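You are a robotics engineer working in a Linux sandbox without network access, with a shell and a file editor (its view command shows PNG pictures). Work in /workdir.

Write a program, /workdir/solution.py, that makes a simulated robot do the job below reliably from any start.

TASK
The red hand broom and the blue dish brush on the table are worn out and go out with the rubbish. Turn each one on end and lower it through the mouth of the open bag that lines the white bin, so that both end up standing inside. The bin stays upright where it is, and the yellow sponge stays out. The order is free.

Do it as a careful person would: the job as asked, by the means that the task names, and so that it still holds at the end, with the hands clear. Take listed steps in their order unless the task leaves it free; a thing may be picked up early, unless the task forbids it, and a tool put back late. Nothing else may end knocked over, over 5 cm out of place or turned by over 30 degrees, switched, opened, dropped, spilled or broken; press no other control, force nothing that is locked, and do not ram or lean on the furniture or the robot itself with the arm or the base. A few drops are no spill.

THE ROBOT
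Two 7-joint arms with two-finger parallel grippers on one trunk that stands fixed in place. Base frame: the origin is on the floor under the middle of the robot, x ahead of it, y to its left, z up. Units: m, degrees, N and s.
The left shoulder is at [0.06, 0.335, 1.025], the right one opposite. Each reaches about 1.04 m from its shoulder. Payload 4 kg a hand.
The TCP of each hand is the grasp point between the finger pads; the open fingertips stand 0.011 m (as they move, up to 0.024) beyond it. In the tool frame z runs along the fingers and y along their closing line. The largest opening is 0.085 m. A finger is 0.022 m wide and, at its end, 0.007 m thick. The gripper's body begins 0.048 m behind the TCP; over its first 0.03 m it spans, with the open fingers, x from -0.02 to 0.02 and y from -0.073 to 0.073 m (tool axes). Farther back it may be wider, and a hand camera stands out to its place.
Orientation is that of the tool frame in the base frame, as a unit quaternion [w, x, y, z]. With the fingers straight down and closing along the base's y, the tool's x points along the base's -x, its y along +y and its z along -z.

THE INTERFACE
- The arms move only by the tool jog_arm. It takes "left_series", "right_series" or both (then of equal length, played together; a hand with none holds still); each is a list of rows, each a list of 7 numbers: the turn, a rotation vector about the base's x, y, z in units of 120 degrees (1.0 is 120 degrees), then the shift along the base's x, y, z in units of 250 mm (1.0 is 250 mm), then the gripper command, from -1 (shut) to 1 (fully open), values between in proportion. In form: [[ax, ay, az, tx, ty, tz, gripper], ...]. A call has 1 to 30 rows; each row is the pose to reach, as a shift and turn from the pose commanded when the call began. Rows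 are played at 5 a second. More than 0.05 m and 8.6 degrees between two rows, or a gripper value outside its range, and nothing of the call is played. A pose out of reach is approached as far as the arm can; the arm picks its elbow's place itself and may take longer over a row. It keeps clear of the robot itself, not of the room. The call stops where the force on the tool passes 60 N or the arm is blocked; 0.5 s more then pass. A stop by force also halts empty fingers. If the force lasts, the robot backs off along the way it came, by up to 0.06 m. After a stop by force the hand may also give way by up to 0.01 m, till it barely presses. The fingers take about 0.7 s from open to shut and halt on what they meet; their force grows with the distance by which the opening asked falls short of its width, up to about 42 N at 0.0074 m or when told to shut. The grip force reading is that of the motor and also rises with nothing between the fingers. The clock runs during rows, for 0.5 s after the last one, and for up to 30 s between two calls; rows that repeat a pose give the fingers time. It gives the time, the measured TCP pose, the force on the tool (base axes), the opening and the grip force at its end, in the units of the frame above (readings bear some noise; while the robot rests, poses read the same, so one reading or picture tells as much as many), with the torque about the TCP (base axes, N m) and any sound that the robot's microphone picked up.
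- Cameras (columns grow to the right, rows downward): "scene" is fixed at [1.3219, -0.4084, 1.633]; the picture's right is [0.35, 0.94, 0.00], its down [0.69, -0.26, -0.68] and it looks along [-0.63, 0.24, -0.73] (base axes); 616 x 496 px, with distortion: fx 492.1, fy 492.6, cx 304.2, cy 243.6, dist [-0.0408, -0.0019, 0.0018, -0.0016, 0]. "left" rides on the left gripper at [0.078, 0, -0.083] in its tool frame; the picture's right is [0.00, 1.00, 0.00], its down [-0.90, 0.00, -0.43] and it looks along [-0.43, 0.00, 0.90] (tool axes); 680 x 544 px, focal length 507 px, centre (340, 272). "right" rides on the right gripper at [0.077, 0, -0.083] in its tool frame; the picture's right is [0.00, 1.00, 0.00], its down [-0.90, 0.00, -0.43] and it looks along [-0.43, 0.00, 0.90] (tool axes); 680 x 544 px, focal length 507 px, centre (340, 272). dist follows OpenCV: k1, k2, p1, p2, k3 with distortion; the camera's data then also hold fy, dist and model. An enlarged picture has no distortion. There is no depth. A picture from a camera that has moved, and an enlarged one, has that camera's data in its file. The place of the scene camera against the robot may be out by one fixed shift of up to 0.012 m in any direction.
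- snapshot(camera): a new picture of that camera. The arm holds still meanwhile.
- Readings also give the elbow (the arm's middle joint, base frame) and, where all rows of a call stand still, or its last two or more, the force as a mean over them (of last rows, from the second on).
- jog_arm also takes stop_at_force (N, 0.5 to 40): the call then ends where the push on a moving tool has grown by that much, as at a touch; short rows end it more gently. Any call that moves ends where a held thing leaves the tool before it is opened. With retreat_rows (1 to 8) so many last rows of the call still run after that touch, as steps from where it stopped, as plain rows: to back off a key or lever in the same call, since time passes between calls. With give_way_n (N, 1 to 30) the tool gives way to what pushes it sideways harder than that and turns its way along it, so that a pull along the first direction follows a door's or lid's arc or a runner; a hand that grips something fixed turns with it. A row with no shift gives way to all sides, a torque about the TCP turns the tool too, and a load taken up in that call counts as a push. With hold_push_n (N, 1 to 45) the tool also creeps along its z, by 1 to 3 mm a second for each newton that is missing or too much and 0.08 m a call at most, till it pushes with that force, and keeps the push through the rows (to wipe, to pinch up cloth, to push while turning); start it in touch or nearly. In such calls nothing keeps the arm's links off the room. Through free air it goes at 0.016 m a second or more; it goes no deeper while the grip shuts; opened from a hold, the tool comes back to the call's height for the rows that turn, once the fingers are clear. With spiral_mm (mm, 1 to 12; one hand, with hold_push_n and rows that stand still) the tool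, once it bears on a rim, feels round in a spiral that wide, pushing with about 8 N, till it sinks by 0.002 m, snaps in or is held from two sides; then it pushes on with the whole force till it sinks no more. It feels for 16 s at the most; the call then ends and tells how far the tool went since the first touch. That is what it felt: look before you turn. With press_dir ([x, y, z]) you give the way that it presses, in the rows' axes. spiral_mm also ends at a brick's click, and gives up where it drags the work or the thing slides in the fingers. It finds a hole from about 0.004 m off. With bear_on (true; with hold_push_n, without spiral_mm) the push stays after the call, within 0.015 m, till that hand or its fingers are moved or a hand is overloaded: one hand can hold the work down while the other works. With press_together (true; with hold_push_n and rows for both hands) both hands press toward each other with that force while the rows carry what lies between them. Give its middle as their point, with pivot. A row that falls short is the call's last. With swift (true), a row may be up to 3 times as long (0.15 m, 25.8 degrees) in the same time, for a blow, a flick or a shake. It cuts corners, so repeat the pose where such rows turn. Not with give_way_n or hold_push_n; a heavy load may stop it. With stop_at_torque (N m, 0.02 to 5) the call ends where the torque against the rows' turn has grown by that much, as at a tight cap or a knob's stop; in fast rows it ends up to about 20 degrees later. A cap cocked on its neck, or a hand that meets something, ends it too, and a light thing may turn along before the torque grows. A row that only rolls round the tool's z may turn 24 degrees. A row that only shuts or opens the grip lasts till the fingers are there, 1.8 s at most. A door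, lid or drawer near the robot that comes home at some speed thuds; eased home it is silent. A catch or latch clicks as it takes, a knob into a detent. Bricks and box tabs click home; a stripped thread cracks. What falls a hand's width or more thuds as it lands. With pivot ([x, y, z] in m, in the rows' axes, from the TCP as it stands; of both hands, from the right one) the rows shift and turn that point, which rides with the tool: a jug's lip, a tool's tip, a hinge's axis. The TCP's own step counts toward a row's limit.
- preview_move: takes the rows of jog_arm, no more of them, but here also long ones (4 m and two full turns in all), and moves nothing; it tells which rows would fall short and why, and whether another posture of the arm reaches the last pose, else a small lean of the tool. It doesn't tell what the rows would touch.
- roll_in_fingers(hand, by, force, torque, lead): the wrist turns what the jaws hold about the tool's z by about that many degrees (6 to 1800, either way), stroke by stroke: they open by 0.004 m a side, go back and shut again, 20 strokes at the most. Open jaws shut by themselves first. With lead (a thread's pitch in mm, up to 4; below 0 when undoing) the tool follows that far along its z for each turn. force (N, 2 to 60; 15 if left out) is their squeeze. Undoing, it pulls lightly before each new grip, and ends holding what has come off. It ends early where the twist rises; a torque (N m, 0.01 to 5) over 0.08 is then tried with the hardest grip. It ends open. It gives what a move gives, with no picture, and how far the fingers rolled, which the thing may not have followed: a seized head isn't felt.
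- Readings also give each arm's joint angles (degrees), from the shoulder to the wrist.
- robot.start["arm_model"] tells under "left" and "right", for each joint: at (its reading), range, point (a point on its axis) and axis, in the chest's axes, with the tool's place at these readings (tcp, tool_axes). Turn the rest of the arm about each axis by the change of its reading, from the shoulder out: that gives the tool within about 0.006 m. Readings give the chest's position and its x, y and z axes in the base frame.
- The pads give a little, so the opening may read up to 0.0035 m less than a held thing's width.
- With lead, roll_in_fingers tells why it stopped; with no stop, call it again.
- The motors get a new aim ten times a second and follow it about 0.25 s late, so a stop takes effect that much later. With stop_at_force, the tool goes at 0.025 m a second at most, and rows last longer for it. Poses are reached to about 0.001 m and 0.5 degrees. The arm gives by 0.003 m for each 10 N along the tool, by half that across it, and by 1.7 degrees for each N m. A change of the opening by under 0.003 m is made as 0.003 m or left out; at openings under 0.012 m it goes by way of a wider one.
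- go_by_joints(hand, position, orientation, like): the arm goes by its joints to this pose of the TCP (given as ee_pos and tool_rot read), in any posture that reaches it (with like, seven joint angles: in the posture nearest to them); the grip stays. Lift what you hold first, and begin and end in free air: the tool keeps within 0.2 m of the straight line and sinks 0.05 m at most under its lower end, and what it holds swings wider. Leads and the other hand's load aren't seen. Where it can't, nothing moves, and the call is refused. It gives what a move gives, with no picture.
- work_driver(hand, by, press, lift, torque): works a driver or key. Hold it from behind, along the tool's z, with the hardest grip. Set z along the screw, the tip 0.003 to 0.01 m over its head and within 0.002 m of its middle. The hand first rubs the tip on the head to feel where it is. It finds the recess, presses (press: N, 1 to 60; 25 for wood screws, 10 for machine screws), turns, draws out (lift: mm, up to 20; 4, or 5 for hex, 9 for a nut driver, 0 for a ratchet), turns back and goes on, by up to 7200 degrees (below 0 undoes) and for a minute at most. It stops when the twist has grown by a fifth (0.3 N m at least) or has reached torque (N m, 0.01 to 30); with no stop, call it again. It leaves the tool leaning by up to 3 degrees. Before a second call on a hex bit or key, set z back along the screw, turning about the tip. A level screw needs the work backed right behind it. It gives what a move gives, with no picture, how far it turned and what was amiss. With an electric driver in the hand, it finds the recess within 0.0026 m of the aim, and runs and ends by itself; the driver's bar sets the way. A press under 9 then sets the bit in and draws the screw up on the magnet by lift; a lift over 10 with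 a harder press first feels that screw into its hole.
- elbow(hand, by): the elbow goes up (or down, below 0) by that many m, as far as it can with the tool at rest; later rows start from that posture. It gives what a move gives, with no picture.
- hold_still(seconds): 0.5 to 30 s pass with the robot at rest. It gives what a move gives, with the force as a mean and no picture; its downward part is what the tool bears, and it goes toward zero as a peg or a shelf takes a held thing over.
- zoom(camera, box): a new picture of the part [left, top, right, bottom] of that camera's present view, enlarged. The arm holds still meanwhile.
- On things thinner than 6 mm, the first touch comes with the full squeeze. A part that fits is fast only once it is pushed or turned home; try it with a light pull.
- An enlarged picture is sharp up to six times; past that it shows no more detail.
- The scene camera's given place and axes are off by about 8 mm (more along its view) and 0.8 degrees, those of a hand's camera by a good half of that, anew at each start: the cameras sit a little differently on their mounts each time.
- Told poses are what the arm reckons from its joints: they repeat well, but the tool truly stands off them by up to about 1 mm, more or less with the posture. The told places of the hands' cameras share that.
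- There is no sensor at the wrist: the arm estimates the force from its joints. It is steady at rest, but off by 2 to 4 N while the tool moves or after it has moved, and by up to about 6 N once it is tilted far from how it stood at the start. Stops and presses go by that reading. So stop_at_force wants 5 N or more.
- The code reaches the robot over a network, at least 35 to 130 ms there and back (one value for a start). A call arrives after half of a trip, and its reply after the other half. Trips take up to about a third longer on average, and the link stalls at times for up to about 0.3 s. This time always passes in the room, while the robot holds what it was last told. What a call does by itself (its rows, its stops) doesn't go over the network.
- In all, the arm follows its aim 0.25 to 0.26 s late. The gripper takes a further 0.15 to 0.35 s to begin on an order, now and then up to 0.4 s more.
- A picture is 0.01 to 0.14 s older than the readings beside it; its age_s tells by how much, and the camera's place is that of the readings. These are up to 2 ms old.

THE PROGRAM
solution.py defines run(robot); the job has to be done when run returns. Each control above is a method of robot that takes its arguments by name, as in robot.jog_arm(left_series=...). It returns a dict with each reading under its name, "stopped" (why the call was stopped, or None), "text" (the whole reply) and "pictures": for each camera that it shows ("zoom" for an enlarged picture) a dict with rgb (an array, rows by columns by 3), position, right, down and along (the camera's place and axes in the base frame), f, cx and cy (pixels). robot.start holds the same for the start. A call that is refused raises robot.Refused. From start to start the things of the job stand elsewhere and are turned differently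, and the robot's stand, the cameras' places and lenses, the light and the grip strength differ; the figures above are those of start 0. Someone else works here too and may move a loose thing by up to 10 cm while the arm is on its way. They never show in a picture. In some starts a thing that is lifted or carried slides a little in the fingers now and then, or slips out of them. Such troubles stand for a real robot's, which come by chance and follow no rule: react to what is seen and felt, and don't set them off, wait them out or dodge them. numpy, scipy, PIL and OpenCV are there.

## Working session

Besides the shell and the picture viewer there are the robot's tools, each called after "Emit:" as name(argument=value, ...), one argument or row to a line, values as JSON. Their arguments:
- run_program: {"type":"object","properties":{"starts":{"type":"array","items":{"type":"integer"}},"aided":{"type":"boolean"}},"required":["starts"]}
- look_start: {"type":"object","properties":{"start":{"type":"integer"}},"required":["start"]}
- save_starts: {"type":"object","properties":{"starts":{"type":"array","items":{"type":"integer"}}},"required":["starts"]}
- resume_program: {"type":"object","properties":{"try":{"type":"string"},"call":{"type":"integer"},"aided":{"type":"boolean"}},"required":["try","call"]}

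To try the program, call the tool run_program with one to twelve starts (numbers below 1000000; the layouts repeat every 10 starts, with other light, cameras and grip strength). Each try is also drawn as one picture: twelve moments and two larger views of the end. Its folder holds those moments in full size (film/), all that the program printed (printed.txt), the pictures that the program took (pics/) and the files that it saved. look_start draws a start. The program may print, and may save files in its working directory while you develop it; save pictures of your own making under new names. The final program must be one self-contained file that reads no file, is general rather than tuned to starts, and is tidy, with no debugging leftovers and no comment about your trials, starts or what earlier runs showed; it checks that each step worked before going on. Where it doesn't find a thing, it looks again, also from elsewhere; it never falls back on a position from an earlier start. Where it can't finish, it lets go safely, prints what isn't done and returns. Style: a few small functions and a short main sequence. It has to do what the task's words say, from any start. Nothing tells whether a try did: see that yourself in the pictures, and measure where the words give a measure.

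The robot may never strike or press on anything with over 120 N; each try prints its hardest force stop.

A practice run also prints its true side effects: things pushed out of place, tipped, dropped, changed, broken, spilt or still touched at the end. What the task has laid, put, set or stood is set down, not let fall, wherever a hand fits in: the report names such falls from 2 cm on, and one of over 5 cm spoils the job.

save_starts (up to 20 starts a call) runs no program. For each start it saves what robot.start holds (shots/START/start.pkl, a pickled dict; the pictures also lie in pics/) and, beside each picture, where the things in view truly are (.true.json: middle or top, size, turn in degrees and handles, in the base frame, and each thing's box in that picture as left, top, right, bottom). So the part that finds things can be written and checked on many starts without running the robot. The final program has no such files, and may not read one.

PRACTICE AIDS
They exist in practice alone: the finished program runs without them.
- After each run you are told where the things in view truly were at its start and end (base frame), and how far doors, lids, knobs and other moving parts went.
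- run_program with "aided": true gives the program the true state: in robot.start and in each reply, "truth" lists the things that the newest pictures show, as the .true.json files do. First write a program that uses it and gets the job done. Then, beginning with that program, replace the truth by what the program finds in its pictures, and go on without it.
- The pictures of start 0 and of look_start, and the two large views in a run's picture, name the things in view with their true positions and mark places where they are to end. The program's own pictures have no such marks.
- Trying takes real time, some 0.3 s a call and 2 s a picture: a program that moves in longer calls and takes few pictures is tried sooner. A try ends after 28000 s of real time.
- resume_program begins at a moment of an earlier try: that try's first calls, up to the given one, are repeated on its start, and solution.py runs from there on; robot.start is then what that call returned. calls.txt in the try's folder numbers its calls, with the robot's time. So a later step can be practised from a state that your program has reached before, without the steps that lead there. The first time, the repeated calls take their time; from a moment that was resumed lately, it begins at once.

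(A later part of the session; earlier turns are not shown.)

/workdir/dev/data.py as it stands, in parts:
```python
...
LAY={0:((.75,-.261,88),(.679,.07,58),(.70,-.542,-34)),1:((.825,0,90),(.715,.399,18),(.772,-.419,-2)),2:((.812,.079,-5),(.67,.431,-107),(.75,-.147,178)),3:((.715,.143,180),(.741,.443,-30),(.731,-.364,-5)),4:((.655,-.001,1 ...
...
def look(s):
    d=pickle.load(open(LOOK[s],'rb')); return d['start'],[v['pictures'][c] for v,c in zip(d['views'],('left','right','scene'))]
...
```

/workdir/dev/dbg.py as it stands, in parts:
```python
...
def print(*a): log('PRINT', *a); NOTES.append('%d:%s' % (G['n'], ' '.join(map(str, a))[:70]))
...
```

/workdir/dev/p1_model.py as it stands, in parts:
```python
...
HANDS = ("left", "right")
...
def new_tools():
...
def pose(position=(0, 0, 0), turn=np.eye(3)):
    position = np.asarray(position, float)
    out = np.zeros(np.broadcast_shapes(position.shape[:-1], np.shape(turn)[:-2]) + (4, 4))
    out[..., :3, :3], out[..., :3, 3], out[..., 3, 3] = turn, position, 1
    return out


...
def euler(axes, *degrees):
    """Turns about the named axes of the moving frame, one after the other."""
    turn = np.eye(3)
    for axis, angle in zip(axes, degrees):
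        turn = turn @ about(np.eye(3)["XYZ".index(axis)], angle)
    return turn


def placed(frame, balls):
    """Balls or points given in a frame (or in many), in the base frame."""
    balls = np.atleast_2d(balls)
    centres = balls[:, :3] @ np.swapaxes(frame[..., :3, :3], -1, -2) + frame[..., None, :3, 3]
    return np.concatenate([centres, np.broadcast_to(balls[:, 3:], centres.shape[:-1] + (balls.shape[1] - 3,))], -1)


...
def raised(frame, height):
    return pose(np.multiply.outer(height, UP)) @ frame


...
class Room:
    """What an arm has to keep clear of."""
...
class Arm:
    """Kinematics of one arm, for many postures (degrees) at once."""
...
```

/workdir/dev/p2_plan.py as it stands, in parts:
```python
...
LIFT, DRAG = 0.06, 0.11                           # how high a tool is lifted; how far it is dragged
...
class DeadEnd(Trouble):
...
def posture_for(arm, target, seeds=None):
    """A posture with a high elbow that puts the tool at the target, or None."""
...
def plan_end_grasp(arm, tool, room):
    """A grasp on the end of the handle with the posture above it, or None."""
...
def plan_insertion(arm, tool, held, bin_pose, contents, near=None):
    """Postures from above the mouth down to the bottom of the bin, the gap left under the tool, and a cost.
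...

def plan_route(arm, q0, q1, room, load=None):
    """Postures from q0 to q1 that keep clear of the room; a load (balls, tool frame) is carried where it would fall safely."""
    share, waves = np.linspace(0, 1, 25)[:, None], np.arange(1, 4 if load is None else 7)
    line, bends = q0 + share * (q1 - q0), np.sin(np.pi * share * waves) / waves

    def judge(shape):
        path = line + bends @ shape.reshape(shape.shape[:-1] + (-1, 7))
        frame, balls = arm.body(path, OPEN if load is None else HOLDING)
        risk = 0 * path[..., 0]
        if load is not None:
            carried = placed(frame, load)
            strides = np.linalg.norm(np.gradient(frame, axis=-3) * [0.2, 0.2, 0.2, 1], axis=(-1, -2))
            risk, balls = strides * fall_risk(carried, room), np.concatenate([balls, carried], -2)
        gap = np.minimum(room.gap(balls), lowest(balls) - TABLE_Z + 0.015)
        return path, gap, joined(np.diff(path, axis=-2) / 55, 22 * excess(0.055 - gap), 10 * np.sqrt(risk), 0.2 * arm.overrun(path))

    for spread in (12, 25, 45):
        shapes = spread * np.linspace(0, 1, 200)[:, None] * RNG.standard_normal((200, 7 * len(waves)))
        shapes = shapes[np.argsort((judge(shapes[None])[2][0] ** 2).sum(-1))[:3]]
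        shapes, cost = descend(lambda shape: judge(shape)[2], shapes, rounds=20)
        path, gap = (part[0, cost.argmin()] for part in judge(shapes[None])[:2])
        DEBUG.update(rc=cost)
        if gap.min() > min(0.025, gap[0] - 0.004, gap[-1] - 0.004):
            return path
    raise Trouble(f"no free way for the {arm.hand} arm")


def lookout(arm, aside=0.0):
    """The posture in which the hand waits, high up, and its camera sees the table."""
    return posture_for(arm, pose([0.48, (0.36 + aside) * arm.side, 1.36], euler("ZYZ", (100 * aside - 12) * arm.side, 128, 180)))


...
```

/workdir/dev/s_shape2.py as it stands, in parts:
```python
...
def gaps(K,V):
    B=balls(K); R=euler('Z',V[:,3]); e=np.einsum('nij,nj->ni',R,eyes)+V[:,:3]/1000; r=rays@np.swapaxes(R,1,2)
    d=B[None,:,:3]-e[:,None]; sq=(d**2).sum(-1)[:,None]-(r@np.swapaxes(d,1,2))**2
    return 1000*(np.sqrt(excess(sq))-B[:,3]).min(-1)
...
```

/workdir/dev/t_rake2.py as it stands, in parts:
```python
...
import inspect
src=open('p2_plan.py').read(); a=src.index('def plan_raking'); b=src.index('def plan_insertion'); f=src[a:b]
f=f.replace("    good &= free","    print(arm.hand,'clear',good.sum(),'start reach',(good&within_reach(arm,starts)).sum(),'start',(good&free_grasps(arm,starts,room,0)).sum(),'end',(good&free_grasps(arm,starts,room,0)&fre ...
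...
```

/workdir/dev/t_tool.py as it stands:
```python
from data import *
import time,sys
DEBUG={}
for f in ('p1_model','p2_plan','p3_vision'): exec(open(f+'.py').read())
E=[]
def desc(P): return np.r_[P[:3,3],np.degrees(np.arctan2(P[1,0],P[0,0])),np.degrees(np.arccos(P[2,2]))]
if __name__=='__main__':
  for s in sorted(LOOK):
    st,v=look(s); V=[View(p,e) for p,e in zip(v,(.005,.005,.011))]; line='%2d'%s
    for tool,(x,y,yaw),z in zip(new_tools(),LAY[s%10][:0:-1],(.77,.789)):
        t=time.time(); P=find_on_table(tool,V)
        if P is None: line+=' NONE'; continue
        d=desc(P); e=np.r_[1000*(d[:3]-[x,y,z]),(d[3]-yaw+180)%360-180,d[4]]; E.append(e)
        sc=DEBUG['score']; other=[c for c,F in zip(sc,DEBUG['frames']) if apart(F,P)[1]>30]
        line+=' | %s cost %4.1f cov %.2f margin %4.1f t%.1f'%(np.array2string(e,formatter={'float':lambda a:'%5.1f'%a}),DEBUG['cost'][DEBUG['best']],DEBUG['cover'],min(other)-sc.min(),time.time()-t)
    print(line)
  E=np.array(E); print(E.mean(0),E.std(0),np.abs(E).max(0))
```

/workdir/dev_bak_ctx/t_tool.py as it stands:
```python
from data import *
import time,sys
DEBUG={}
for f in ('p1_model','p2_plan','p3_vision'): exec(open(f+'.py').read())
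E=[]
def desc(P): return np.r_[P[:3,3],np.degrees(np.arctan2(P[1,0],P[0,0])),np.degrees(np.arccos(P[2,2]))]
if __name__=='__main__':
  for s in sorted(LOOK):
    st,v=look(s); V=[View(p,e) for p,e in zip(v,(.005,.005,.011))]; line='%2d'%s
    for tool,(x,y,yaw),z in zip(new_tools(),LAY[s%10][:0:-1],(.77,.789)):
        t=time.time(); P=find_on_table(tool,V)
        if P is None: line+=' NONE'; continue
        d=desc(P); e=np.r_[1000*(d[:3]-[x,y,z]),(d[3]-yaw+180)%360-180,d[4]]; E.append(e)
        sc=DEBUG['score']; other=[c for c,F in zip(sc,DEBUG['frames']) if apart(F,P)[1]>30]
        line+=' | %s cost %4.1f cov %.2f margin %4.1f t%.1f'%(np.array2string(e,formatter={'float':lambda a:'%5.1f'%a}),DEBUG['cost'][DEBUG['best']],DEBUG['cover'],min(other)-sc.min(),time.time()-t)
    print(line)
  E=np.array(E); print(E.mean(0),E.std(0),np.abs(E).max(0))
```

```bash
cd /workdir/runs; cut -c1-250 056_start68/log.txt | grep -v "insertion\|\] bin " | head -130
```

```text
[ 14  26.0] 1 table dish brush [ 0.755 -0.211  0.77 ] yaw -164 tilt   0 lean 90 cost 28 cov 1.00 marg 2.6 | err [ 3 -2  0] true yaw -164 tilt 0
[ 14  26.0] 2 table hand broom [0.731 0.387 0.789] yaw  -30 tilt   0 lean 90 cost 5 cov 1.00 marg 5.9 | err [5 2 0] true yaw -30 tilt 0
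[ 14  26.0] relaying 194 ('right', array([ 0.741, -0.215,  0.781]), array([ 0.698, -0.237,  0.781]))
[ 20  42.2] 3 table dish brush [ 0.753 -0.209  0.77 ] yaw -164 tilt   1 lean 90 cost 21 cov 1.00 marg 10.6 | err [1 0 0] true yaw -164 tilt 0
[ 26  49.8] 4 hand alpha -90 tcp [15.  0. 11.] -> alpha -89 tcp [16.  0. 10.] w [(0.018, 39.9)] [ 0.755 -0.208  0.773] yaw -164 tilt   1 lean 90 cost 7 cov 0.57 marg 6.2 | err [3 2 3] true yaw -164 tilt 1
[ 30  51.5] 5 hand alpha -90 tcp [15.  0. 11.] -> alpha -91 tcp [16.  0. 10.] w [(0.018, 40.1)] [ 0.754 -0.21   0.831] yaw -164 tilt   2 lean 89 cost 6 cov 0.53 marg 6.2 | err [2 1 2] true yaw -164 tilt 1
[ 36  65.7] 6 hand alpha -91 tcp [16.  0. 10.] -> alpha -87 tcp [14.  0. 11.] w [(0.018, 40.0)] [ 0.691 -0.25   0.896] yaw   61 tilt   3 lean 87 cost 13 cov 0.92 marg 7.4 | err [ 1 -2  2] true yaw 60 tilt 3
[ 43  73.0] 7 table dish brush [ 0.689 -0.247  0.776] yaw   60 tilt   3 lean 87 cost 9 cov 0.88 marg 14.4 | err [1 1 6] true yaw 60 tilt 4
[ 49  83.1] 8 table dish brush [ 0.683 -0.255  0.776] yaw   61 tilt   3 lean 87 cost 8 cov 1.00 marg 16.8 | err [-5 -7  6] true yaw 60 tilt 4
[ 55  91.1] 9 hand alpha -57 tcp [-97.  -0.  -5.] -> alpha -58 tcp [-97.   0.   1.] w [(0.0244, 40.7)] [ 0.682 -0.254  0.771] yaw   61 tilt   2 lean 88 cost 26 cov 0.99 marg 4.9 | err [-6 -6  1] true yaw 59 tilt 4
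[ 59  92.9] 10 hand alpha -57 tcp [-97.  -0.  -5.] -> alpha -52 tcp [-98.  -0.  -5.] w [(0.0244, 39.7)] [ 0.681 -0.251  0.827] yaw   63 tilt   8 lean 82 cost 15 cov 0.92 marg 6.1 | err [-7 -4 -2] true yaw 59 tilt 4
[ 61 106.4] stopped: jog_arm stopped in row 13 (right hand): the held thing left the tool; the commanded pose is now th [([0.7762, -0.1918, 1.2937], [2.8, 1.5, -0.3])]
[ 61 106.4] PRINT the right arm stopped: stopped in row 13 (right hand): the held thing left the tool; the commanded pose is now the measured one
[ 68 116.6] 11 table dish brush [ 0.82  -0.092  0.764] yaw -160 tilt 149 lean 84 cost 7 cov 0.83 marg 0.0 | err [ 9 -2  2] true yaw -161 tilt 142
[ 68 116.6] 12 table hand broom [0.731 0.386 0.789] yaw  -30 tilt   0 lean 90 cost 5 cov 1.00 marg 9.1 | err [5 1 0] true yaw -30 tilt 0
[ 75 129.6] 13 table dish brush [ 0.819 -0.093  0.764] yaw -160 tilt 149 lean 84 cost 28 cov 0.83 marg 0.5 | err [ 8 -3  2] true yaw -161 tilt 142
[ 75 129.6] 14 table hand broom [0.73  0.387 0.789] yaw  -30 tilt   0 lean 90 cost 11 cov 1.00 marg 13.9 | err [4 2 0] true yaw -30 tilt 0
[ 75 129.6] relaying 195 None
[ 75 129.6] relaying 39 None
[ 75 129.6] relaying 4 None
[ 75 129.6] relaying 192 None
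[ 75 129.6] dragging right (array([ 0.799, -0.105,  0.785]), array([ 0.413,  0.492, -0.766]), array([-0.019, -0.108]))
[ 83 156.4] 15 table dish brush [ 0.815 -0.09   0.764] yaw -159 tilt 149 lean 84 cost 6 cov 0.82 marg 7.7 | err [4 0 2] true yaw -161 tilt 142
[ 86 162.6] stopped: jog_arm stopped in row 2 (right hand): the force on the tool changed by as much as was asked; the  [([0.7933, -0.1021, 0.7908], [1.6, 0.8, 2.0])]
[ 94 177.4] 16 table dish brush [ 0.818 -0.094  0.764] yaw -153 tilt 149 lean 84 cost 5 cov 0.74 marg 1.9 | err [ 6 -1  1] true yaw -152 tilt 138
[ 94 177.4] 17 table hand broom [0.731 0.387 0.789] yaw  -30 tilt   0 lean 90 cost 5 cov 1.00 marg 9.2 | err [5 2 0] true yaw -30 tilt 0
[101 191.4] 18 table dish brush [ 0.819 -0.094  0.764] yaw -154 tilt 149 lean 84 cost 21 cov 0.75 marg 5.1 | err [ 7 -1  1] true yaw -152 tilt 138
[101 191.4] 19 table hand broom [0.73  0.387 0.789] yaw  -30 tilt   1 lean 90 cost 13 cov 1.00 marg 13.4 | err [4 2 0] true yaw -30 tilt 0
[101 191.4] relaying 187 None
[101 191.4] relaying 46 None
[101 191.4] relaying 3 None
[101 191.4] relaying 193 ('right', array([ 0.76 , -0.117,  0.776]), array([ 0.671, -0.312,  0.776]))
[109 221.2] 20 table dish brush [ 0.813 -0.093  0.764] yaw -153 tilt 149 lean 84 cost 19 cov 0.75 marg 11.7 | err [1 0 1] true yaw -152 tilt 138
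[115 230.5] 21 hand alpha -135 tcp [63.  8. -2.] -> alpha -131 tcp [60. 12. 13.] w [(0.0228, 38.3)] [ 0.81  -0.087  0.767] yaw -140 tilt  91 lean 88 cost 29 cov 0.74 marg 1.0 | err [-2  2  3] true yaw -149 tilt 132
[116 232.1] stopped: jog_arm stopped in row 3 (right hand): the held thing left the tool; the commanded pose is now the [([0.752, -0.1151, 0.8209], [3.1, 0.6, 1.1])]
[116 232.1] PRINT the dish brush is not in the hand
[122 241.2] 22 table dish brush [ 0.822 -0.094  0.764] yaw -150 tilt 149 lean 84 cost 7 cov 0.80 marg 4.2 | err [ 9 -1  1] true yaw -148 tilt 138
[122 241.2] 23 table hand broom [0.732 0.386 0.789] yaw  -30 tilt   1 lean 90 cost 6 cov 1.00 marg 8.8 | err [6 1 0] true yaw -30 tilt 0
[129 255.3] 24 table dish brush [ 0.821 -0.095  0.764] yaw -150 tilt 149 lean 84 cost 25 cov 0.81 marg 6.3 | err [ 8 -2  1] true yaw -148 tilt 138
[129 255.3] 25 table hand broom [0.731 0.387 0.789] yaw  -30 tilt   1 lean 90 cost 12 cov 1.00 marg 12.9 | err [5 2 0] true yaw -30 tilt 0
[129 255.3] relaying 188 None
[129 255.3] relaying 46 None
[129 255.3] relaying 2 None
[129 255.3] relaying 193 ('right', array([ 0.765, -0.12 ,  0.777]), array([ 0.7  , -0.311,  0.777]))
[138 282.8] 26 table dish brush [ 0.811 -0.098  0.764] yaw -149 tilt 148 lean 84 cost 34 cov 0.77 marg 12.7 | err [-2 -5  1] true yaw -148 tilt 138
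[141 290.5] PRINT !! MOVED rubbish bin [0.793, 0.035, 0.93] [0.791, 0.037, 0.93] 3.0 0
[144 290.5] 27 hand alpha 120 tcp [63.  8. -2.] -> alpha 135 tcp [55. 16. 13.] w [(0.0172, 40.1)] [ 0.797 -0.101  0.75 ] yaw -133 tilt  89 lean 69 cost 32 cov 1.00 marg 3.8 | err [-18  -6 -14] true yaw -143 tilt 131 !!ERR
[145 292.1] PRINT !! MOVED rubbish bin [0.791, 0.037, 0.93] [0.786, 0.04, 0.93] 3.0 0
[148 292.1] 28 hand alpha 120 tcp [63.  8. -2.] -> alpha 142 tcp [52. 19. 13.] w [(0.0164, 39.7)] [ 0.787 -0.104  0.788] yaw -131 tilt  89 lean 63 cost 34 cov 0.97 marg 2.8 | err [-24  -9 -20] true yaw -144 tilt 130 !!ERR
[153 302.5] 29 hand alpha 142 tcp [52. 19. 13.] -> alpha 138 tcp [48. 16. 12.] w [(0.0164, 39.9)] [ 0.714 -0.299  0.861] yaw  -80 tilt  92 lean 66 cost 15 cov 0.67 marg 11.2 | err [ -7 -24 -12] true yaw -92 tilt 131 !!ERR
[160 309.6] 30 table dish brush [ 0.697 -0.24   0.764] yaw  -96 tilt 149 lean 84 cost 16 cov 0.93 marg 0.2 | err [3 4 2] true yaw -98 tilt 142
[160 309.6] relaying 194 ('right', array([ 0.699, -0.256,  0.776]), array([ 0.734, -0.298,  0.776]))
[166 322.2] 31 table dish brush [ 0.695 -0.241  0.764] yaw  -97 tilt 149 lean 84 cost 10 cov 0.89 marg 11.5 | err [1 3 2] true yaw -98 tilt 142
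[172 329.9] 32 hand alpha -90 tcp [16. -9. -7.] -> alpha -92 tcp [ 19.  -1. -13.] w [(0.0168, 40.1)] [ 0.7   -0.24   0.762] yaw  -98 tilt 172 lean 82 cost 16 cov 0.82 marg 0.3 | err [ 4  3 -1] true yaw -104 tilt 139
[176 331.8] 33 hand alpha -90 tcp [16. -9. -7.] -> alpha -93 tcp [ 18. -10.  -8.] w [(0.0164, 39.8)] [ 0.696 -0.24   0.82 ] yaw  -99 tilt 148 lean 81 cost 14 cov 0.85 marg 0.1 | err [1 3 0] true yaw -104 tilt 138
[178 342.8] stopped: jog_arm stopped in row 6 (right hand): the held thing left the tool; the commanded pose is now the [([0.7311, -0.2911, 0.8927], [0.9, -0.2, -2.0])]
[178 342.8] PRINT the right arm stopped: stopped in row 6 (right hand): the held thing left the tool; the commanded pose is now the measured one
[185 353.4] 34 table dish brush [ 0.735 -0.258  0.764] yaw  -53 tilt 149 lean 84 cost 11 cov 0.98 marg 5.3 | err [5 0 1] true yaw -51 tilt 138
[185 353.4] 35 table hand broom [0.732 0.387 0.789] yaw  -30 tilt   1 lean 90 cost 5 cov 1.00 marg 9.2 | err [6 2 0] true yaw -30 tilt 0
[192 369.1] 36 table dish brush [ 0.736 -0.258  0.764] yaw  -53 tilt 149 lean 84 cost 18 cov 0.99 marg 9.7 | err [6 0 1] true yaw -51 tilt 138
[192 369.1] 37 table hand broom [0.731 0.387 0.789] yaw  -30 tilt   1 lean 90 cost 11 cov 1.00 marg 13.7 | err [5 2 0] true yaw -30 tilt 0
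[192 369.1] relaying 189 ('right', array([ 0.742, -0.272,  0.776]), array([ 0.728, -0.304,  0.776]))
[200 397.9] 38 table dish brush [ 0.732 -0.258  0.764] yaw  -52 tilt 148 lean 84 cost 11 cov 0.94 marg 13.7 | err [2 0 1] true yaw -51 tilt 138
[206 405.5] 39 hand alpha -90 tcp [16.  9. -7.] -> alpha -86 tcp [17.  9. -7.] w [(0.0164, 38.9)] [ 0.73  -0.256  0.765] yaw  -49 tilt 148 lean 88 cost 18 cov 0.91 marg 1.5 | err [0 1 1] true yaw -46 tilt 136
[210 407.3] 40 hand alpha -90 tcp [16.  9. -7.] -> alpha -84 tcp [16.  9. -7.] w [(0.0164, 39.8)] [ 0.73  -0.257  0.825] yaw  -51 tilt 148 lean 90 cost 15 cov 0.83 marg 1.1 | err [0 1 3] true yaw -45 tilt 133
[215 417.2] 41 hand alpha -84 tcp [16.  9. -7.] -> alpha -86 tcp [18. 10. -8.] w [(0.0164, 39.9)] [ 0.712 -0.284  0.887] yaw  -42 tilt 150 lean 88 cost 13 cov 0.94 marg 4.1 | err [-1  1 -1] true yaw -37 tilt 134
[222 424.7] 42 table dish brush [ 0.717 -0.289  0.769] yaw  -40 tilt 149 lean 88 cost 23 cov 0.97 marg 11.0 | err [-1  1  6] true yaw -37 tilt 138
[228 434.3] 43 table dish brush [ 0.718 -0.289  0.764] yaw  -39 tilt 149 lean 84 cost 22 cov 0.98 marg 5.0 | err [0 1 1] true yaw -37 tilt 138
[230 439.2] stopped: jog_arm stopped in row 2 (right hand): the force on the tool changed by as much as was asked; the  [([0.6459, -0.2247, 0.7705], [0.1, 1.8, 1.4])]
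[231 440.7] PRINT the right arm stopped: stopped in row 2 (right hand): the force on the tool changed by as much as was asked; the commanded pose now lies on the row's line, as far along as the tool got
[237 449.4] 44 table dish brush [ 0.726 -0.29   0.764] yaw  -39 tilt 149 lean 84 cost 6 cov 0.99 marg 0.5 | err [8 0 1] true yaw -37 tilt 138
[237 449.4] 45 table hand broom [0.731 0.387 0.789] yaw  -30 tilt   1 lean 90 cost 6 cov 1.00 marg 9.0 | err [5 2 0] true yaw -30 tilt 0
[244 463.8] 46 table dish brush [ 0.732 -0.297  0.764] yaw  -39 tilt 149 lean 84 cost 16 cov 0.99 marg 5.3 | err [14 -7  1] true yaw -37 tilt 138
[244 463.8] 47 table hand broom [0.73  0.387 0.789] yaw  -30 tilt   2 lean 90 cost 14 cov 1.00 marg 13.4 | err [4 2 0] true yaw -30 tilt 0
[252 488.3] 48 table dish brush [ 0.719 -0.289  0.764] yaw  -39 tilt 148 lean 84 cost 10 cov 0.99 marg 7.6 | err [1 1 1] true yaw -37 tilt 138
[258 494.7] 49 hand alpha -57 tcp [-95.   7. -21.] -> alpha -58 tcp [-97.   6. -20.] w [(0.0212, 39.4)] [ 0.723 -0.286  0.767] yaw  -36 tilt 148 lean 83 cost 12 cov 0.98 marg 5.5 | err [2 0 2] true yaw -34 tilt 130
[262 496.4] 50 hand alpha -57 tcp [-95.   7. -21.] -> alpha -62 tcp [-97.   0. -21.] w [(0.0212, 40.1)] [ 0.721 -0.288  0.832] yaw  -39 tilt 169 lean 80 cost 10 cov 0.76 marg 0.2 | err [1 0 8] true yaw -34 tilt 129
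[263 508.7] stopped: jog_arm stopped in row 18 (right hand): the held thing left the tool; the commanded pose is now th [([0.759, -0.2491, 1.068], [0.6, 2.0, 0.6])]
[263 508.7] PRINT the right arm stopped: stopped in row 18 (right hand): the held thing left the tool; the commanded pose is now the measured one
[269 515.6] 51 table dish brush [ 0.811 -0.263  0.764] yaw -132 tilt 149 lean 84 cost 4 cov 0.84 marg 3.3 | err [11  0  2] true yaw -134 tilt 142
[269 515.6] 52 table hand broom [0.731 0.387 0.789] yaw  -30 tilt   2 lean 90 cost 6 cov 1.00 marg 8.8 | err [5 2 0] true yaw -30 tilt 0
[276 530.0] 53 table dish brush [ 0.81  -0.268  0.764] yaw -132 tilt 149 lean 84 cost 10 cov 0.83 marg 6.5 | err [10 -5  2] true yaw -134 tilt 142
[276 530.0] 54 table hand broom [0.731 0.387 0.789] yaw  -30 tilt   2 lean 90 cost 13 cov 1.00 marg 13.4 | err [5 2 0] true yaw -30 tilt 0
[276 530.0] relaying 199 ('right', array([ 0.801, -0.283,  0.777]), array([ 0.69 , -0.273,  0.777]))
[285 558.3] 55 table dish brush [ 0.805 -0.26   0.764] yaw -132 tilt 149 lean 84 cost 6 cov 0.83 marg 11.1 | err [5 3 2] true yaw -134 tilt 142
[291 564.8] 56 hand alpha -120 tcp [18. -9. -7.] -> alpha -122 tcp [20. -9. -7.] w [(0.0176, 40.0)] [ 0.806 -0.259  0.764] yaw -134 tilt 149 lean 83 cost 15 cov 0.67 marg 3.3 | err [4 5 2] true yaw -136 tilt 141
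[292 566.6] stopped: jog_arm stopped in row 3 (right hand): the held thing left the tool; the commanded pose is now the [([0.7956, -0.2754, 0.8354], [2.0, -0.1, 0.5])]
[292 566.6] PRINT the dish brush is not in the hand
[298 576.2] 57 table dish brush [ 0.827 -0.273  0.764] yaw -133 tilt 149 lean 84 cost 5 cov 0.77 marg 2.7 | err [ 5 -4  1] true yaw -132 tilt 138
[298 576.2] 58 table hand broom [0.731 0.387 0.789] yaw  -30 tilt   2 lean 90 cost 5 cov 1.00 marg 9.1 | err [5 2 0] true yaw -30 tilt 0
[305 591.2] 59 table dish brush [ 0.828 -0.273  0.764] yaw -133 tilt 149 lean 84 cost 10 cov 0.84 marg 4.7 | err [ 6 -4  1] true yaw -132 tilt 138
[305 591.2] 60 table hand broom [0.73  0.387 0.789] yaw  -30 tilt   2 lean 90 cost 13 cov 1.00 marg 13.2 | err [4 2 0] true yaw -30 tilt 0
[305 591.2] relaying 189 ('right', array([ 0.814, -0.283,  0.777]), array([ 0.664, -0.273,  0.777]))
[313 616.0] 61 table dish brush [ 0.824 -0.268  0.764] yaw -134 tilt 148 lean 84 cost 16 cov 0.76 marg 11.9 | err [2 1 1] true yaw -132 tilt 138
[319 622.7] 62 hand alpha -120 tcp [18.  9. -7.] -> alpha -127 tcp [18. -0. -8.] w [(0.0172, 39.2)] [ 0.82  -0.266  0.765] yaw -135 tilt 166 lean 76 cost 18 cov 0.86 marg 0.3 | err [-1  3  2] true yaw -128 tilt 137
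[320 624.4] stopped: jog_arm stopped in row 3 (right hand): the held thing left the tool; the commanded pose is now the [([0.809, -0.2773, 0.8345], [1.6, 0.3, 0.6])]
[320 624.4] PRINT the dish brush is not in the hand
[326 633.9] 63 table dish brush [ 0.827 -0.265  0.764] yaw -135 tilt 150 lean 84 cost 16 cov 0.82 marg 1.4 | err [ 8 -5  2] true yaw -133 tilt 168
[326 633.9] 64 table hand broom [0.731 0.387 0.789] yaw  -30 tilt   2 lean 90 cost 5 cov 1.00 marg 9.2 | err [5 2 0] true yaw -30 tilt 0
[333 648.7] 65 table dish brush [ 0.826 -0.265  0.764] yaw -135 tilt 150 lean 84 cost 20 cov 0.81 marg 3.1 | err [ 7 -5  2] true yaw -133 tilt 168
[333 648.7] 66 table hand broom [0.731 0.387 0.789] yaw  -30 tilt   2 lean 90 cost 13 cov 1.00 marg 13.4 | err [5 2 0] true yaw -30 tilt 0
[333 648.7] relaying 199 ('right', array([ 0.817, -0.28 ,  0.777]), array([ 0.691, -0.273,  0.777]))
[341 674.8] 67 table dish brush [ 0.823 -0.257  0.764] yaw -135 tilt 151 lean 84 cost 8 cov 0.73 marg 6.8 | err [4 3 2] true yaw -133 tilt 168
[347 681.6] 68 hand alpha -120 tcp [18. -9. -8.] -> alpha -127 tcp [18.  0. -7.] w [(0.0188, 40.1)] [ 0.824 -0.26   0.767] yaw -133 tilt 167 lean 77 cost 20 cov 0.72 marg 4.8 | err [3 1 5] true yaw -136 tilt 165
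[351 683.3] 69 hand alpha -120 tcp [18. -9. -8.] -> alpha -123 tcp [19.  0. -8.] w [(0.0188, 40.1)] [ 0.825 -0.259  0.823] yaw -134 tilt 171 lean 81 cost 13 cov 0.70 marg 9.7 | err [3 1 3] true yaw -137 tilt 165
[354 698.0] stopped: jog_arm stopped in row 13 (right hand): the held thing left the tool; the commanded pose is now th [([0.6977, -0.2439, 0.8969], [0.7, 1.5, 1.9])]
[354 698.0] PRINT the right arm stopped: stopped in row 13 (right hand): the held thing left the tool; the commanded pose is now the measured one
[360 707.7] 70 table dish brush [ 0.728 -0.305  0.767] yaw   60 tilt 100 lean 86 cost 9 cov 1.00 marg 2.7 | err [6 3 1] true yaw 59 tilt 100
[360 707.7] 71 table hand broom [0.731 0.387 0.789] yaw  -30 tilt   2 lean 90 cost 5 cov 1.00 marg 9.2 | err [5 2 0] true yaw -30 tilt 0
[367 723.4] 72 table dish brush [ 0.729 -0.305  0.767] yaw   60 tilt 100 lean 86 cost 29 cov 1.00 marg 4.1 | err [7 3 1] true yaw 59 tilt 100
[367 723.4] 73 table hand broom [0.731 0.387 0.789] yaw  -30 tilt   3 lean 90 cost 11 cov 1.00 marg 14.0 | err [5 2 0] true yaw -30 tilt 0
[376 755.3] 74 table dish brush [ 0.719 -0.301  0.767] yaw   61 tilt  99 lean 86 cost 42 cov 1.00 marg 6.3 | err [-3  7  1] true yaw 59 tilt 100
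[382 762.6] 75 hand alpha -57 tcp [-96. -14. -12.] -> alpha -52 tcp [-96. -14.  -9.] w [(0.016, 40.0)] [ 0.723 -0.305  0.762] yaw   58 tilt  90 lean 89 cost 23 cov 0.99 marg 3.1 | err [ 0  3 -4] true yaw 56 tilt 99
[386 764.4] 76 hand alpha -57 tcp [-96. -14. -12.] -> alpha -56 tcp [-97. -14.  -9.] w [(0.016, 39.4)] [ 0.726 -0.304  0.824] yaw   56 tilt  89 lean 88 cost 22 cov 1.00 marg 3.2 | err [2 4 0] true yaw 55 tilt 98
[394 788.7] 77 hand alpha -56 tcp [-97. -14.  -9.] -> alpha -49 tcp [-97. -13.  -9.] w [(0.016, 39.5)] [0.778 0.046 1.275] yaw   -5 tilt  87 lean 15 cost 27 cov 1.00 marg 8.5 | err [ 2 -2 -1] true yaw 2 tilt 87
[399 812.4] stopped: jog_arm stopped in row 3 (right hand): the force on the tool changed by as much as was asked; the  [([0.8633, 0.0402, 0.9706], [3.3, 1.0, 0.8])]
[401 812.4] release at [0.863 0.04  0.971] F [3.3, 1.0, 0.8] {'dish': ([0.859, 0.032, 0.876], 177.0, 93, [[0.87, 0.037, 0.94]])}
[404 814.1] released {'dish': ([0.873, 0.034, 0.87], 170.0, 106, [[0.886, 0.033, 0.934]])}
[414 832.7] 78 inbin dish brush [0.882 0.032 0.869] yaw -138 tilt  91 lean  8 cost 7 cov 0.66 marg 1.9 | err [ 9 -2 -1] true yaw 170 tilt 106
[419 839.2] 79 table hand broom [0.73  0.387 0.789] yaw  -30 tilt   0 lean 90 cost 5 cov 1.00 marg 5.7 | err [4 2 0] true yaw -30 tilt 0
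[426 854.1] 80 table hand broom [0.726 0.386 0.789] yaw  -30 tilt   0 lean 90 cost 7 cov 1.00 marg 25.8 | err [0 1 0] true yaw -30 tilt 0
[432 860.6] 81 hand alpha -54 tcp [-106.   -0.   20.] -> alpha -50 tcp [-106.   -0.   22.] w [(0.022, 40.3)] [0.725 0.388 0.78 ] yaw  -30 tilt   4 lean 86 cost 8 cov 1.00 marg 11.3 | err [-2  2 -9] true yaw -30 tilt 0
[436 862.3] 82 hand alpha -54 tcp [-106.   -0.   20.] -> alpha -50 tcp [-104.   -0.   20.] w [(0.022, 39.5)] [0.724 0.388 0.841] yaw  -30 tilt   4 lean 86 cost 12 cov 1.00 marg 9.9 | err [-3  3 -7] true yaw -30 tilt 1
[443 880.4] 83 hand alpha -50 tcp [-104.   -0.   20.] -> alpha -52 tcp [-106.   -0.   23.] w [(0.022, 39.9)] [0.743 0.07  1.287] yaw  -43 tilt  95 lean 13 cost 19 cov 1.00 marg 4.8 | err [4 0 1] true yaw -49 tilt 94
[448 902.1] stopped: jog_arm stopped in row 3 (left hand): the force on the tool changed by as much as was asked; the c [([0.8224, 0.0691, 1.0064], [-0.2, 0.8, 0.1])]
[450 902.1] release at [0.822 0.069 1.006] F [-0.2, 0.8, 0.1] {'hand': ([0.826, 0.073, 0.894], -147.0, 82, [[0.817, 0.065, 0.981]]), 'dish': ([0.873, 0.034, 0.87], 170.0, 106, [[0.886, 0.033, 0.934]])}
[453 903.8] released {'hand': ([0.826, 0.075, 0.894], -144.0, 82, [[0.817, 0.067, 0.981]]), 'dish': ([0.873, 0.034, 0.87], 170.0, 106, [[0.886, 0.033, 0.934]])}
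[463 921.4] 84 inbin dish brush [0.847 0.026 0.872] yaw -166 tilt  69 lean 21 cost 36 cov 0.94 marg 1.3 | err [-26  -8   2] true yaw 170 tilt 106 !!ERR
[463 921.4] 85 inbin hand broom [0.81  0.059 0.899] yaw   28 tilt  85 lean  5 cost 5 cov 0.50 marg 0.5 | err [-16 -16   5] true yaw -144 tilt 82 !!ERR
[465 929.0] END {'hand brush': ([0.826, 0.075, 0.894], 82, [[0.817, 0.067, 0.981]]), 'dish brush': ([0.873, 0.034, 0.87], 106, [[0.886, 0.033, 0.934]])} cpu 347
```

```bash
cd /workdir/dev; cut -c1-200 ../runs/056_start60/log.txt | sed -n '71,90p'; cat t_route.py; sed -n 26,36p ../runs/056_start60/calls.txt | cut -c1-200; ls ../runs/056_start60 | head -20 | tr '\n' ' '
```

```text
[186 387.3] 36 table dish brush [ 0.683 -0.539  0.77 ] yaw  -33 tilt   0 lean 90 cost 30 cov 1.00 marg 10.2 | err [-6  1  0] true yaw -33 tilt 0
[186 387.3] 37 table hand broom [0.676 0.075 0.789] yaw   58 tilt   4 lean 90 cost 5 cov 1.00 marg 25.7 | err [-3  5  0] true yaw 58 tilt 0
[186 387.3] insertion left drop 0.047 cost 0.215 gaps 0.006 0.020 cont 0.945 q [38 69  5 11 -8 52 -6] corner [-0.11   0.075] foot [ 0.736 -0.247] z 1.017 tilt 80
[186 387.3] insertion right drop 0.000 cost 0.029 gaps 0.012 0.017 cont 0.945 q [-22  57 -46  58  -3  53  67] corner [ 0.11  -0.075] foot [ 0.75  -0.234] z 0.971 tilt 77
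[194 407.7] bin 3 [ 0.743 -0.26  87.415] clarity 3 err [-7.  1.] -0.6
[194 407.7] 38 table dish brush [ 0.686 -0.541  0.771] yaw  -33 tilt   1 lean 90 cost 30 cov 1.00 marg 23.2 | err [-3 -1  1] true yaw -33 tilt 0
[200 415.6] 39 hand alpha -57 tcp [-97.   0.   6.] -> alpha -56 tcp [-95.  -0.   3.] w [(0.0248, 21.7)] [ 0.684 -0.54   0.773] yaw  -33 tilt   2 lean 90 cost 11 cov 1.00 marg 10.7 | err [-4  1  3] tru
[204 417.6] 40 hand alpha -57 tcp [-97.   0.   6.] -> alpha -56 tcp [-95.  -0.   4.] w [(0.0248, 22.0)] [ 0.684 -0.539  0.832] yaw  -33 tilt   1 lean 90 cost 12 cov 1.00 marg 9.1 | err [-5  2  3] true
[204 417.6] insertion right drop 0.000 cost 0.031 gaps 0.012 0.019 cont 0.945 q [-22  57 -45  58  -3  53  66] corner [ 0.11  -0.075] foot [ 0.749 -0.236] z 0.969 tilt 77
[213 455.0] 41 hand alpha -56 tcp [-95.  -0.   4.] -> alpha -56 tcp [-97.   0.   5.] w [(0.0248, 21.2)] [ 0.729 -0.244  1.268] yaw  -19 tilt  93 lean  8 cost 12 cov 0.92 marg 9.4 | err [-2 -1  2] true
[213 455.0] bin 3 [ 0.749 -0.261 85.644] clarity 17 err [-1. -0.] -2.4
[213 455.0] insertion right drop 0.000 cost 0.030 gaps 0.012 0.018 cont 0.945 q [-22  57 -46  58  -3  53  67] corner [ 0.11  -0.075] foot [ 0.749 -0.235] z 0.972 tilt 78
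[218 477.5] stopped: jog_arm stopped in row 3 (right hand): the force on the tool changed by as much as was asked; the  [([0.7694, -0.1832, 0.9767], [0.2, -0.1, 0.9])]
[220 477.5] release at [ 0.769 -0.183  0.977] F [0.2, -0.1, 0.9] {'dish': ([0.765, -0.2, 0.879], -110.0, 76, [[0.772, -0.179, 0.94]])}
[223 479.7] released {'dish': ([0.798, -0.196, 0.872], -136.0, 76, [[0.816, -0.172, 0.93]])}
[234 500.7] 42 inbin dish brush [ 0.791 -0.197  0.87 ] yaw -138 tilt  85 lean 21 cost 9 cov 1.00 marg 4.8 | err [-7 -1 -2] true yaw -136 tilt 76
[239 506.2] bin 3 [ 0.745 -0.259 87.885] clarity 19 err [-5.  2.] 0.9
[239 506.2] 43 table hand broom [0.676 0.074 0.789] yaw   58 tilt   1 lean 90 cost 8 cov 1.00 marg 22.3 | err [-3  4  0] true yaw 58 tilt 0
[239 506.2] insertion left drop 0.023 cost 0.124 gaps 0.008 0.012 cont 0.004 q [37 66 -1 16 -5 50  0] corner [ 0.11  -0.075] foot [ 0.752 -0.258] z 1.027 tilt 84
[239 506.2] insertion right drop 0.000 cost 0.013 gaps 0.018 0.017 cont 0.045 q [ 34  57  41  48  14  70 -80] corner [-0.11  -0.075] foot [ 0.764 -0.3  ] z 1.005 tilt 84
from sim2 import *
from multiprocessing import Pool
def draw(img,arm,path,tool,held,B):
    F=arm.reach(path)[0]; S=330
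    top=lambda p:(int(230-p[1]*S),int(290-(p[0]-.35)*S)); side=lambda p:(int(470+(p[0]-.45)*S),int(290-(p[2]-.7)*S))
    cv2.rectangle(img,top((.57,.65)),top((1.15,-.65)),(120,120,120)); cv2.line(img,side((.57,0,.75)),side((1.1,0,.75)),(120,120,120)); cv2.line(img,side((.57,0,1.11)),side((1.1,0,1.11)),(60,60,120))
    for p in placed(B,rim_line(0)): cv2.circle(img,top(p),1,(255,255,255))
    for i,f in enumerate(F[::2]):
        e=placed(f@held,[(-.13,0,0),(.13,0,0)]); c=(255,10*i,0)
        for pr in (top,side): cv2.line(img,pr(e[0]),pr(e[1]),c,1); cv2.circle(img,pr(e[1]),3,c,-1)
CASES=((0,0,1,None),(0,1,1,None),(1,0,1,None),(3,1,0,None),(8,0,1,(.69,-.29,63)),(9,0,1,None),(6,0,1,None),(4,1,0,(.66,.43,0)))
def setup(case):
    i,k,h,tp=case; st,v=look(i); arm=Arm(HANDS[h],st); x,y,yaw=LAY[i][0]; B=pose([x,y,0],euler('Z',yaw)); tool=new_tools()[k]; x,y,yaw=tp or LAY[i][2-k]
    tool.pose=pose([x,y,(.77,.789)[k]],euler('Z',yaw)); room=Room(B,sponge(i)); g,q=plan_end_grasp(arm,tool,room); held=np.linalg.inv(g)@tool.pose
    q0=posture_for(arm,raised(g,LIFT),[q]); q1=plan_insertion(arm,tool,held,B,np.zeros((0,4)))[0][0]; return arm,tool,held,B,room,q0,q1
def outcome(E,B,tool):
    c=E[:3,3]
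    if beyond_lining(c,B)<0 and c[2]<1.05: return 'in' if c[2]>.845 else 'flat'
    if c[2]>1: return 'rim'
    if c[0]<.58 or abs(c[1])>.66: return 'floor'
    if c[2]>.81: return 'lean'
    return 'far' if c[0]>.92 else 'ok'
def drops(arm,path,tool,held,B,n=250,seed=0):
    R=np.random.default_rng(seed); F=arm.reach(path)[0]; dt=np.array([max(d/.04,a/8)/5 for d,a in (apart(a,b) for a,b in zip(F,F[1:]))])+1e-6
    W=world2('dish' if tool.name[0]=='d' else 'broom',B); out=[]; S=LIFT+np.cumsum([apart(a,b)[0] for a,b in zip(F,F[1:])]); ss=[]
    for j in range(n):
        k=R.choice(len(dt),p=dt/dt.sum()); P=F[k]@held; v=(F[k+1]-F[k])[:3,3]/dt[k]
        out.append(slip(W,P,F[k],R,v)); ss.append(S[k])
    return out,dt.sum(),np.array(ss)
def one(case):
    arm,tool,held,B,room,q0,q1=setup(case); load=placed(held,tool.balls); t=time.time()
    qs=None
    path=plan_route(arm,q0,q1,room,load) if qs is None else np.vstack([plan_route(arm,q0,qs,room,load),plan_route(arm,qs,q1,room,load)[1:]]); t=time.time()-t
    E,T,ss=drops(arm,path,tool,held,B); o=[outcome(e,B,tool) for e in E]
    img=np.zeros((300,690,3),np.uint8); draw(img,arm,path,tool,held,B)
    return img,(t,T,o,ss),[(case[0],case[1],e) for e in E]
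if __name__=='__main__':
    R=Pool(2).map(one,CASES,1); O=sum([r[1][2] for r in R],[]); print('t %.1f dur %.1f'%tuple(np.mean([r[1][:2] for r in R],0)),{k:round(100*O.count(k)/len(O),1) for k in sorted(set(O))},[round(100*np.mean([x not in('ok','in') for x in r[1][2]])) for r in R]); print('bad seconds',np.round([r[1][1]*np.mean([x not in('ok','in') for x in r[1][2]]) for r in R],2),'sum %.2f'%sum(r[1][1]*np.mean([x not in('ok','in') for x in r[1][2]]) for r in R),'floor %.2f'%sum(r[1][1]*np.mean([x=='floor' for x in r[1][2]]) for r in R)); tile([r[0] for r in R],2); pickle.dump(sum([r[2] for r in R],[]),open('/tmp/landings.pkl','wb'))
26 49.5 s snapshot
27 49.6 s snapshot
28 49.8 s snapshot
29 70.3 s jog_arm
30 72.2 s jog_arm
31 72.3 s snapshot
32 72.5 s snapshot
33 72.6 s snapshot
34 74.5 s jog_arm
35 76.7 s jog_arm
36 78.5 s jog_arm
calls.txt film film.png fit_01_table.pkl fit_02_table.pkl fit_03_table.pkl fit_04_hand.pkl fit_05_hand.pkl fit_06_hand.pkl fit_07_table.pkl fit_08_table.pkl fit_09_table.pkl fit_10_table.pkl fit_11_hand.pkl fit_12_hand.pkl fit_13_hand.pkl fit_14_table.pkl fit_15_table.pkl fit_16_table.pkl fit_17_table.pkl 
```

```bash
cd /workdir/dev; cat > t_r60.py <<'E'
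from t_tool import *
from multiprocessing import Pool
def setup(i,k,h,tp=None):
    st,v=look(i); arm=Arm(HANDS[h],st); x,y,yaw=LAY[i][0]; B=pose([x,y,0],euler('Z',yaw)); tool=new_tools()[k]; x,y,yaw=tp or LAY[i][2-k]
    tool.pose=pose([x,y,(.77,.789)[k]],euler('Z',yaw)); room=Room(B,np.zeros((0,4))); g,q=plan_end_grasp(arm,tool,room); held=np.linalg.inv(g)@tool.pose
    q0=posture_for(arm,raised(g,LIFT),[q]); q1=plan_insertion(arm,tool,held,B,np.zeros((0,4)))[0][0]; return arm,tool,held,B,room,q0,q1
if __name__=='__main__':
    arm,tool,held,B,room,q0,q1=setup(0,0,1); print(q0.round(),q1.round()); load=placed(held,tool.balls)
    src=open('p2_plan.py').read(); src=src[src.index('def plan_route'):src.index('def lookout')].replace("DEBUG.update(rc=cost)","print(spread,cost.round(),(1000*gap).round().astype(int))"); exec(src)
    for j in range(3):
        try: plan_route(arm,q0,q1,room,load)
        except Trouble as t: print(t)
E
export OMP_NUM_THREADS=1 OPENBLAS_NUM_THREADS=1; time python3 t_r60.py
```

```text
[ -6.  37.   4. 110.  77.  12.  81.] [-32.  33. -51.  40. -12.  69.  50.]
12 [22. 21. 23.] [ 53  47  42  40  39  40  45  43  35  22  20  38  53  86 106  79  55  43  49  51  51  49  46  43  40]
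25 [20. 22. 20.] [53 54 48 46 43 43 45 47 47 54 49 32 15 45 49 53 59 72 84 94 64 40 46 46 40]
45 [21. 21. 20.] [53 53 54 57 53 51 50 45 42 37 36 40 43 47 43 43 37 41 44 53 69 51 33 36 40]
12 [23. 37. 20.] [53 46 40 36 40 19 14 38 47 51 70 77 82 85 80 77 68 55 42 45 48 49 48 44 40]
25 [20. 23. 21.] [53 46 42 47 45 44 38 31 32 46 50 47 49 58 67 77 88 97 96 71 50 44 48 45 40]
12 [21. 19. 39.] [ 53  51  49  46  43  45  51  40  32  30  39  54  47  52  73  96 113 106  77  46  44  50  50  46  40]
real	0m7.988s
user	0m6.648s
sys	0m1.077s
```

```bash
cd /workdir/dev; python3 - <<'E'
s=open('p2_plan.py').read()
s=s.replace("""        for path, gap in zip(*judge(shapes[np.argsort(cost)])[:2]):
""","""        paths, gaps, _ = judge(shapes[None, np.argsort(cost)])
        for path, gap in zip(paths[0], gaps[0]):
""")
open('p2_plan.py','w').write(s)
E
export OMP_NUM_THREADS=1 OPENBLAS_NUM_THREADS=1; time python3 t_r60.py
```

```text
(0, 0, 1) | c23.6 g27 t1.1 | c21.1 g35 t1.2 | c40.4 g32 t2.3 | c37.8 g27 t1.2 | c22.6 g33 t1.2
(0, 1, 1) | c13.7 g40 t1.3 | c13.9 g40 t1.3 | c14.0 g40 t1.2 | c14.0 g40 t1.0 | c15.0 g40 t1.3
(1, 0, 1) | c11.7 g40 t1.2 | c11.6 g40 t1.2 | c11.6 g40 t1.2 | c11.6 g40 t1.2 | c11.9 g40 t1.3
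(3, 1, 0) | c17.4 g40 t1.2 | c17.8 g40 t1.1 | c17.6 g38 t1.2 | c16.2 g40 t1.1 | c16.2 g40 t1.1
(8, 0, 1) | c11.1 g40 t1.3 | c10.8 g40 t1.3 | c11.3 g40 t1.3 | c11.3 g40 t1.4 | c11.0 g40 t1.4
(9, 0, 1) | c16.1 g40 t1.2 | c16.4 g40 t1.2 | c15.6 g38 t1.2 | c16.7 g40 t1.2 | c16.8 g40 t1.1
(6, 0, 1) | c11.7 g40 t1.1 | c11.8 g40 t1.1 | c11.6 g40 t1.1 | c11.7 g40 t1.1 | c11.8 g40 t1.2
(4, 1, 0) | c17.0 g40 t1.2 | c17.7 g40 t1.1 | c18.0 g40 t1.0 | c17.7 g40 t1.1 | c17.2 g40 t1.1
real	0m27.070s
user	0m45.966s
sys	0m7.223s
```

```bash
cd /workdir/dev; cat slips.py; cat mm.py; ls ../runs/056_start68/pics | sed -n '1,400p' | tr '\n' ' ' | cut -c1-1500; for d in ../runs/0[34]*; do n=$(grep -c "held thing\|not in the hand\|lost its load" $d/printed.txt 2>/dev/null); [ "$n" != 0 ] && echo $d $(grep -o "held thing\|not in the hand\|lost its load" $d/printed.txt | wc -l); done
```

```text
import glob,re,sys
for f in sorted(glob.glob('/workdir/runs/'+sys.argv[1]+'/log.txt')):
    L=open(f).read().split('\n')
    for i,l in enumerate(L):
        if 'held thing left' in l and 'stopped: jog' in l:
            m=re.search(r'row (\d+).*\[\(\[([^\]]*)\]',l)
            prev=[x for x in L[:i] if ' hand alpha' in x]
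            nxt=[x for x in L[i:] if re.search(r' (table|inbin) ',x)][:2]
            def sh(x):
                x=re.sub(r'cost.*\|','',x); return x[14:125]
            print(f[14:-8],l[:11],'row',m.groups() if m else l[40:60],'|',prev[-1][20:48] if prev else '','|',sh(nxt[0]) if nxt else '')
import sys, numpy as np
from PIL import Image
d=sys.argv[1]; fs=sys.argv[2:]
W,H=680,544
n=len(fs); cols=3; rows=(n+2)//3
m=Image.new('RGB',(cols*W,rows*H))
for i,f in enumerate(fs):
    a=np.asarray(Image.open(f'{d}/pics/{f}.png').convert('RGB'))/255.; a=a**0.6
    m.paste(Image.fromarray((a*255).astype('uint8')),((i%3)*W,(i//3)*H))
m.resize((m.width*3//4,m.height*3//4)).save('/tmp/m.png')
000_left.json 000_left.png 000_right.json 000_right.png 000_scene.json 000_scene.png 008_left.json 008_left.png 015_right.json 015_right.png 016_left.json 016_left.png 017_right.json 017_right.png 018_scene.json 018_scene.png 024_left.json 024_left.png 025_right.json 025_right.png 026_scene.json 026_scene.png 031_left.json 031_left.png 032_right.json 032_right.png 033_scene.json 033_scene.png 035_left.json 035_left.png 036_right.json 036_right.png 037_scene.json 037_scene.png 043_left.json 043_left.png 044_right.json 044_right.png 045_scene.json 045_scene.png 051_left.json 051_left.png 052_right.json 052_right.png 053_scene.json 053_scene.png 058_left.json 058_left.png 059_right.json 059_right.png 060_scene.json 060_scene.png 065_left.json 065_left.png 066_right.json 066_right.png 067_scene.json 067_scene.png 069_left.json 069_left.png 070_right.json 070_right.png 071_scene.json 071_scene.png 080_left.json 080_left.png 081_right.json 081_right.png 082_scene.json 082_scene.png 088_left.json 088_left.png 089_right.json 089_right.png 090_scene.json 090_scene.png 098_left.json 098_left.png 099_right.json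 099_right.png 100_scene.json 100_scene.png 111_left.json 111_left.png 112_right.json 112_right.png 113_scene.json 113_scene.png 119_left.json 119_left.png 120_right.json 120_right.png 121_scene.json 121_scene.png 129_left.json 129_left.png 130_right.json 130_right.png 131_scene.json 131_scene.png 135_left.json 135_left.png 136_right.json 136_right.png 137_scene.json 137_scene.png
../runs/030_start8 1
../runs/034_start0 17
../runs/034_start13 9
../runs/037_start0 7
../runs/037_start13 4
../runs/037_start17 1
../runs/037_start8 6
../runs/037_start9 2
../runs/039_start12 7
../runs/039_start17 1
../runs/039_start27 1
../runs/040_start51 24
../runs/040_start55 12
../runs/040_start56 3
../runs/040_start57 11
../runs/044_start64 1
../runs/044_start66 12
../runs/044_start67 3
../runs/044_start68 3
```

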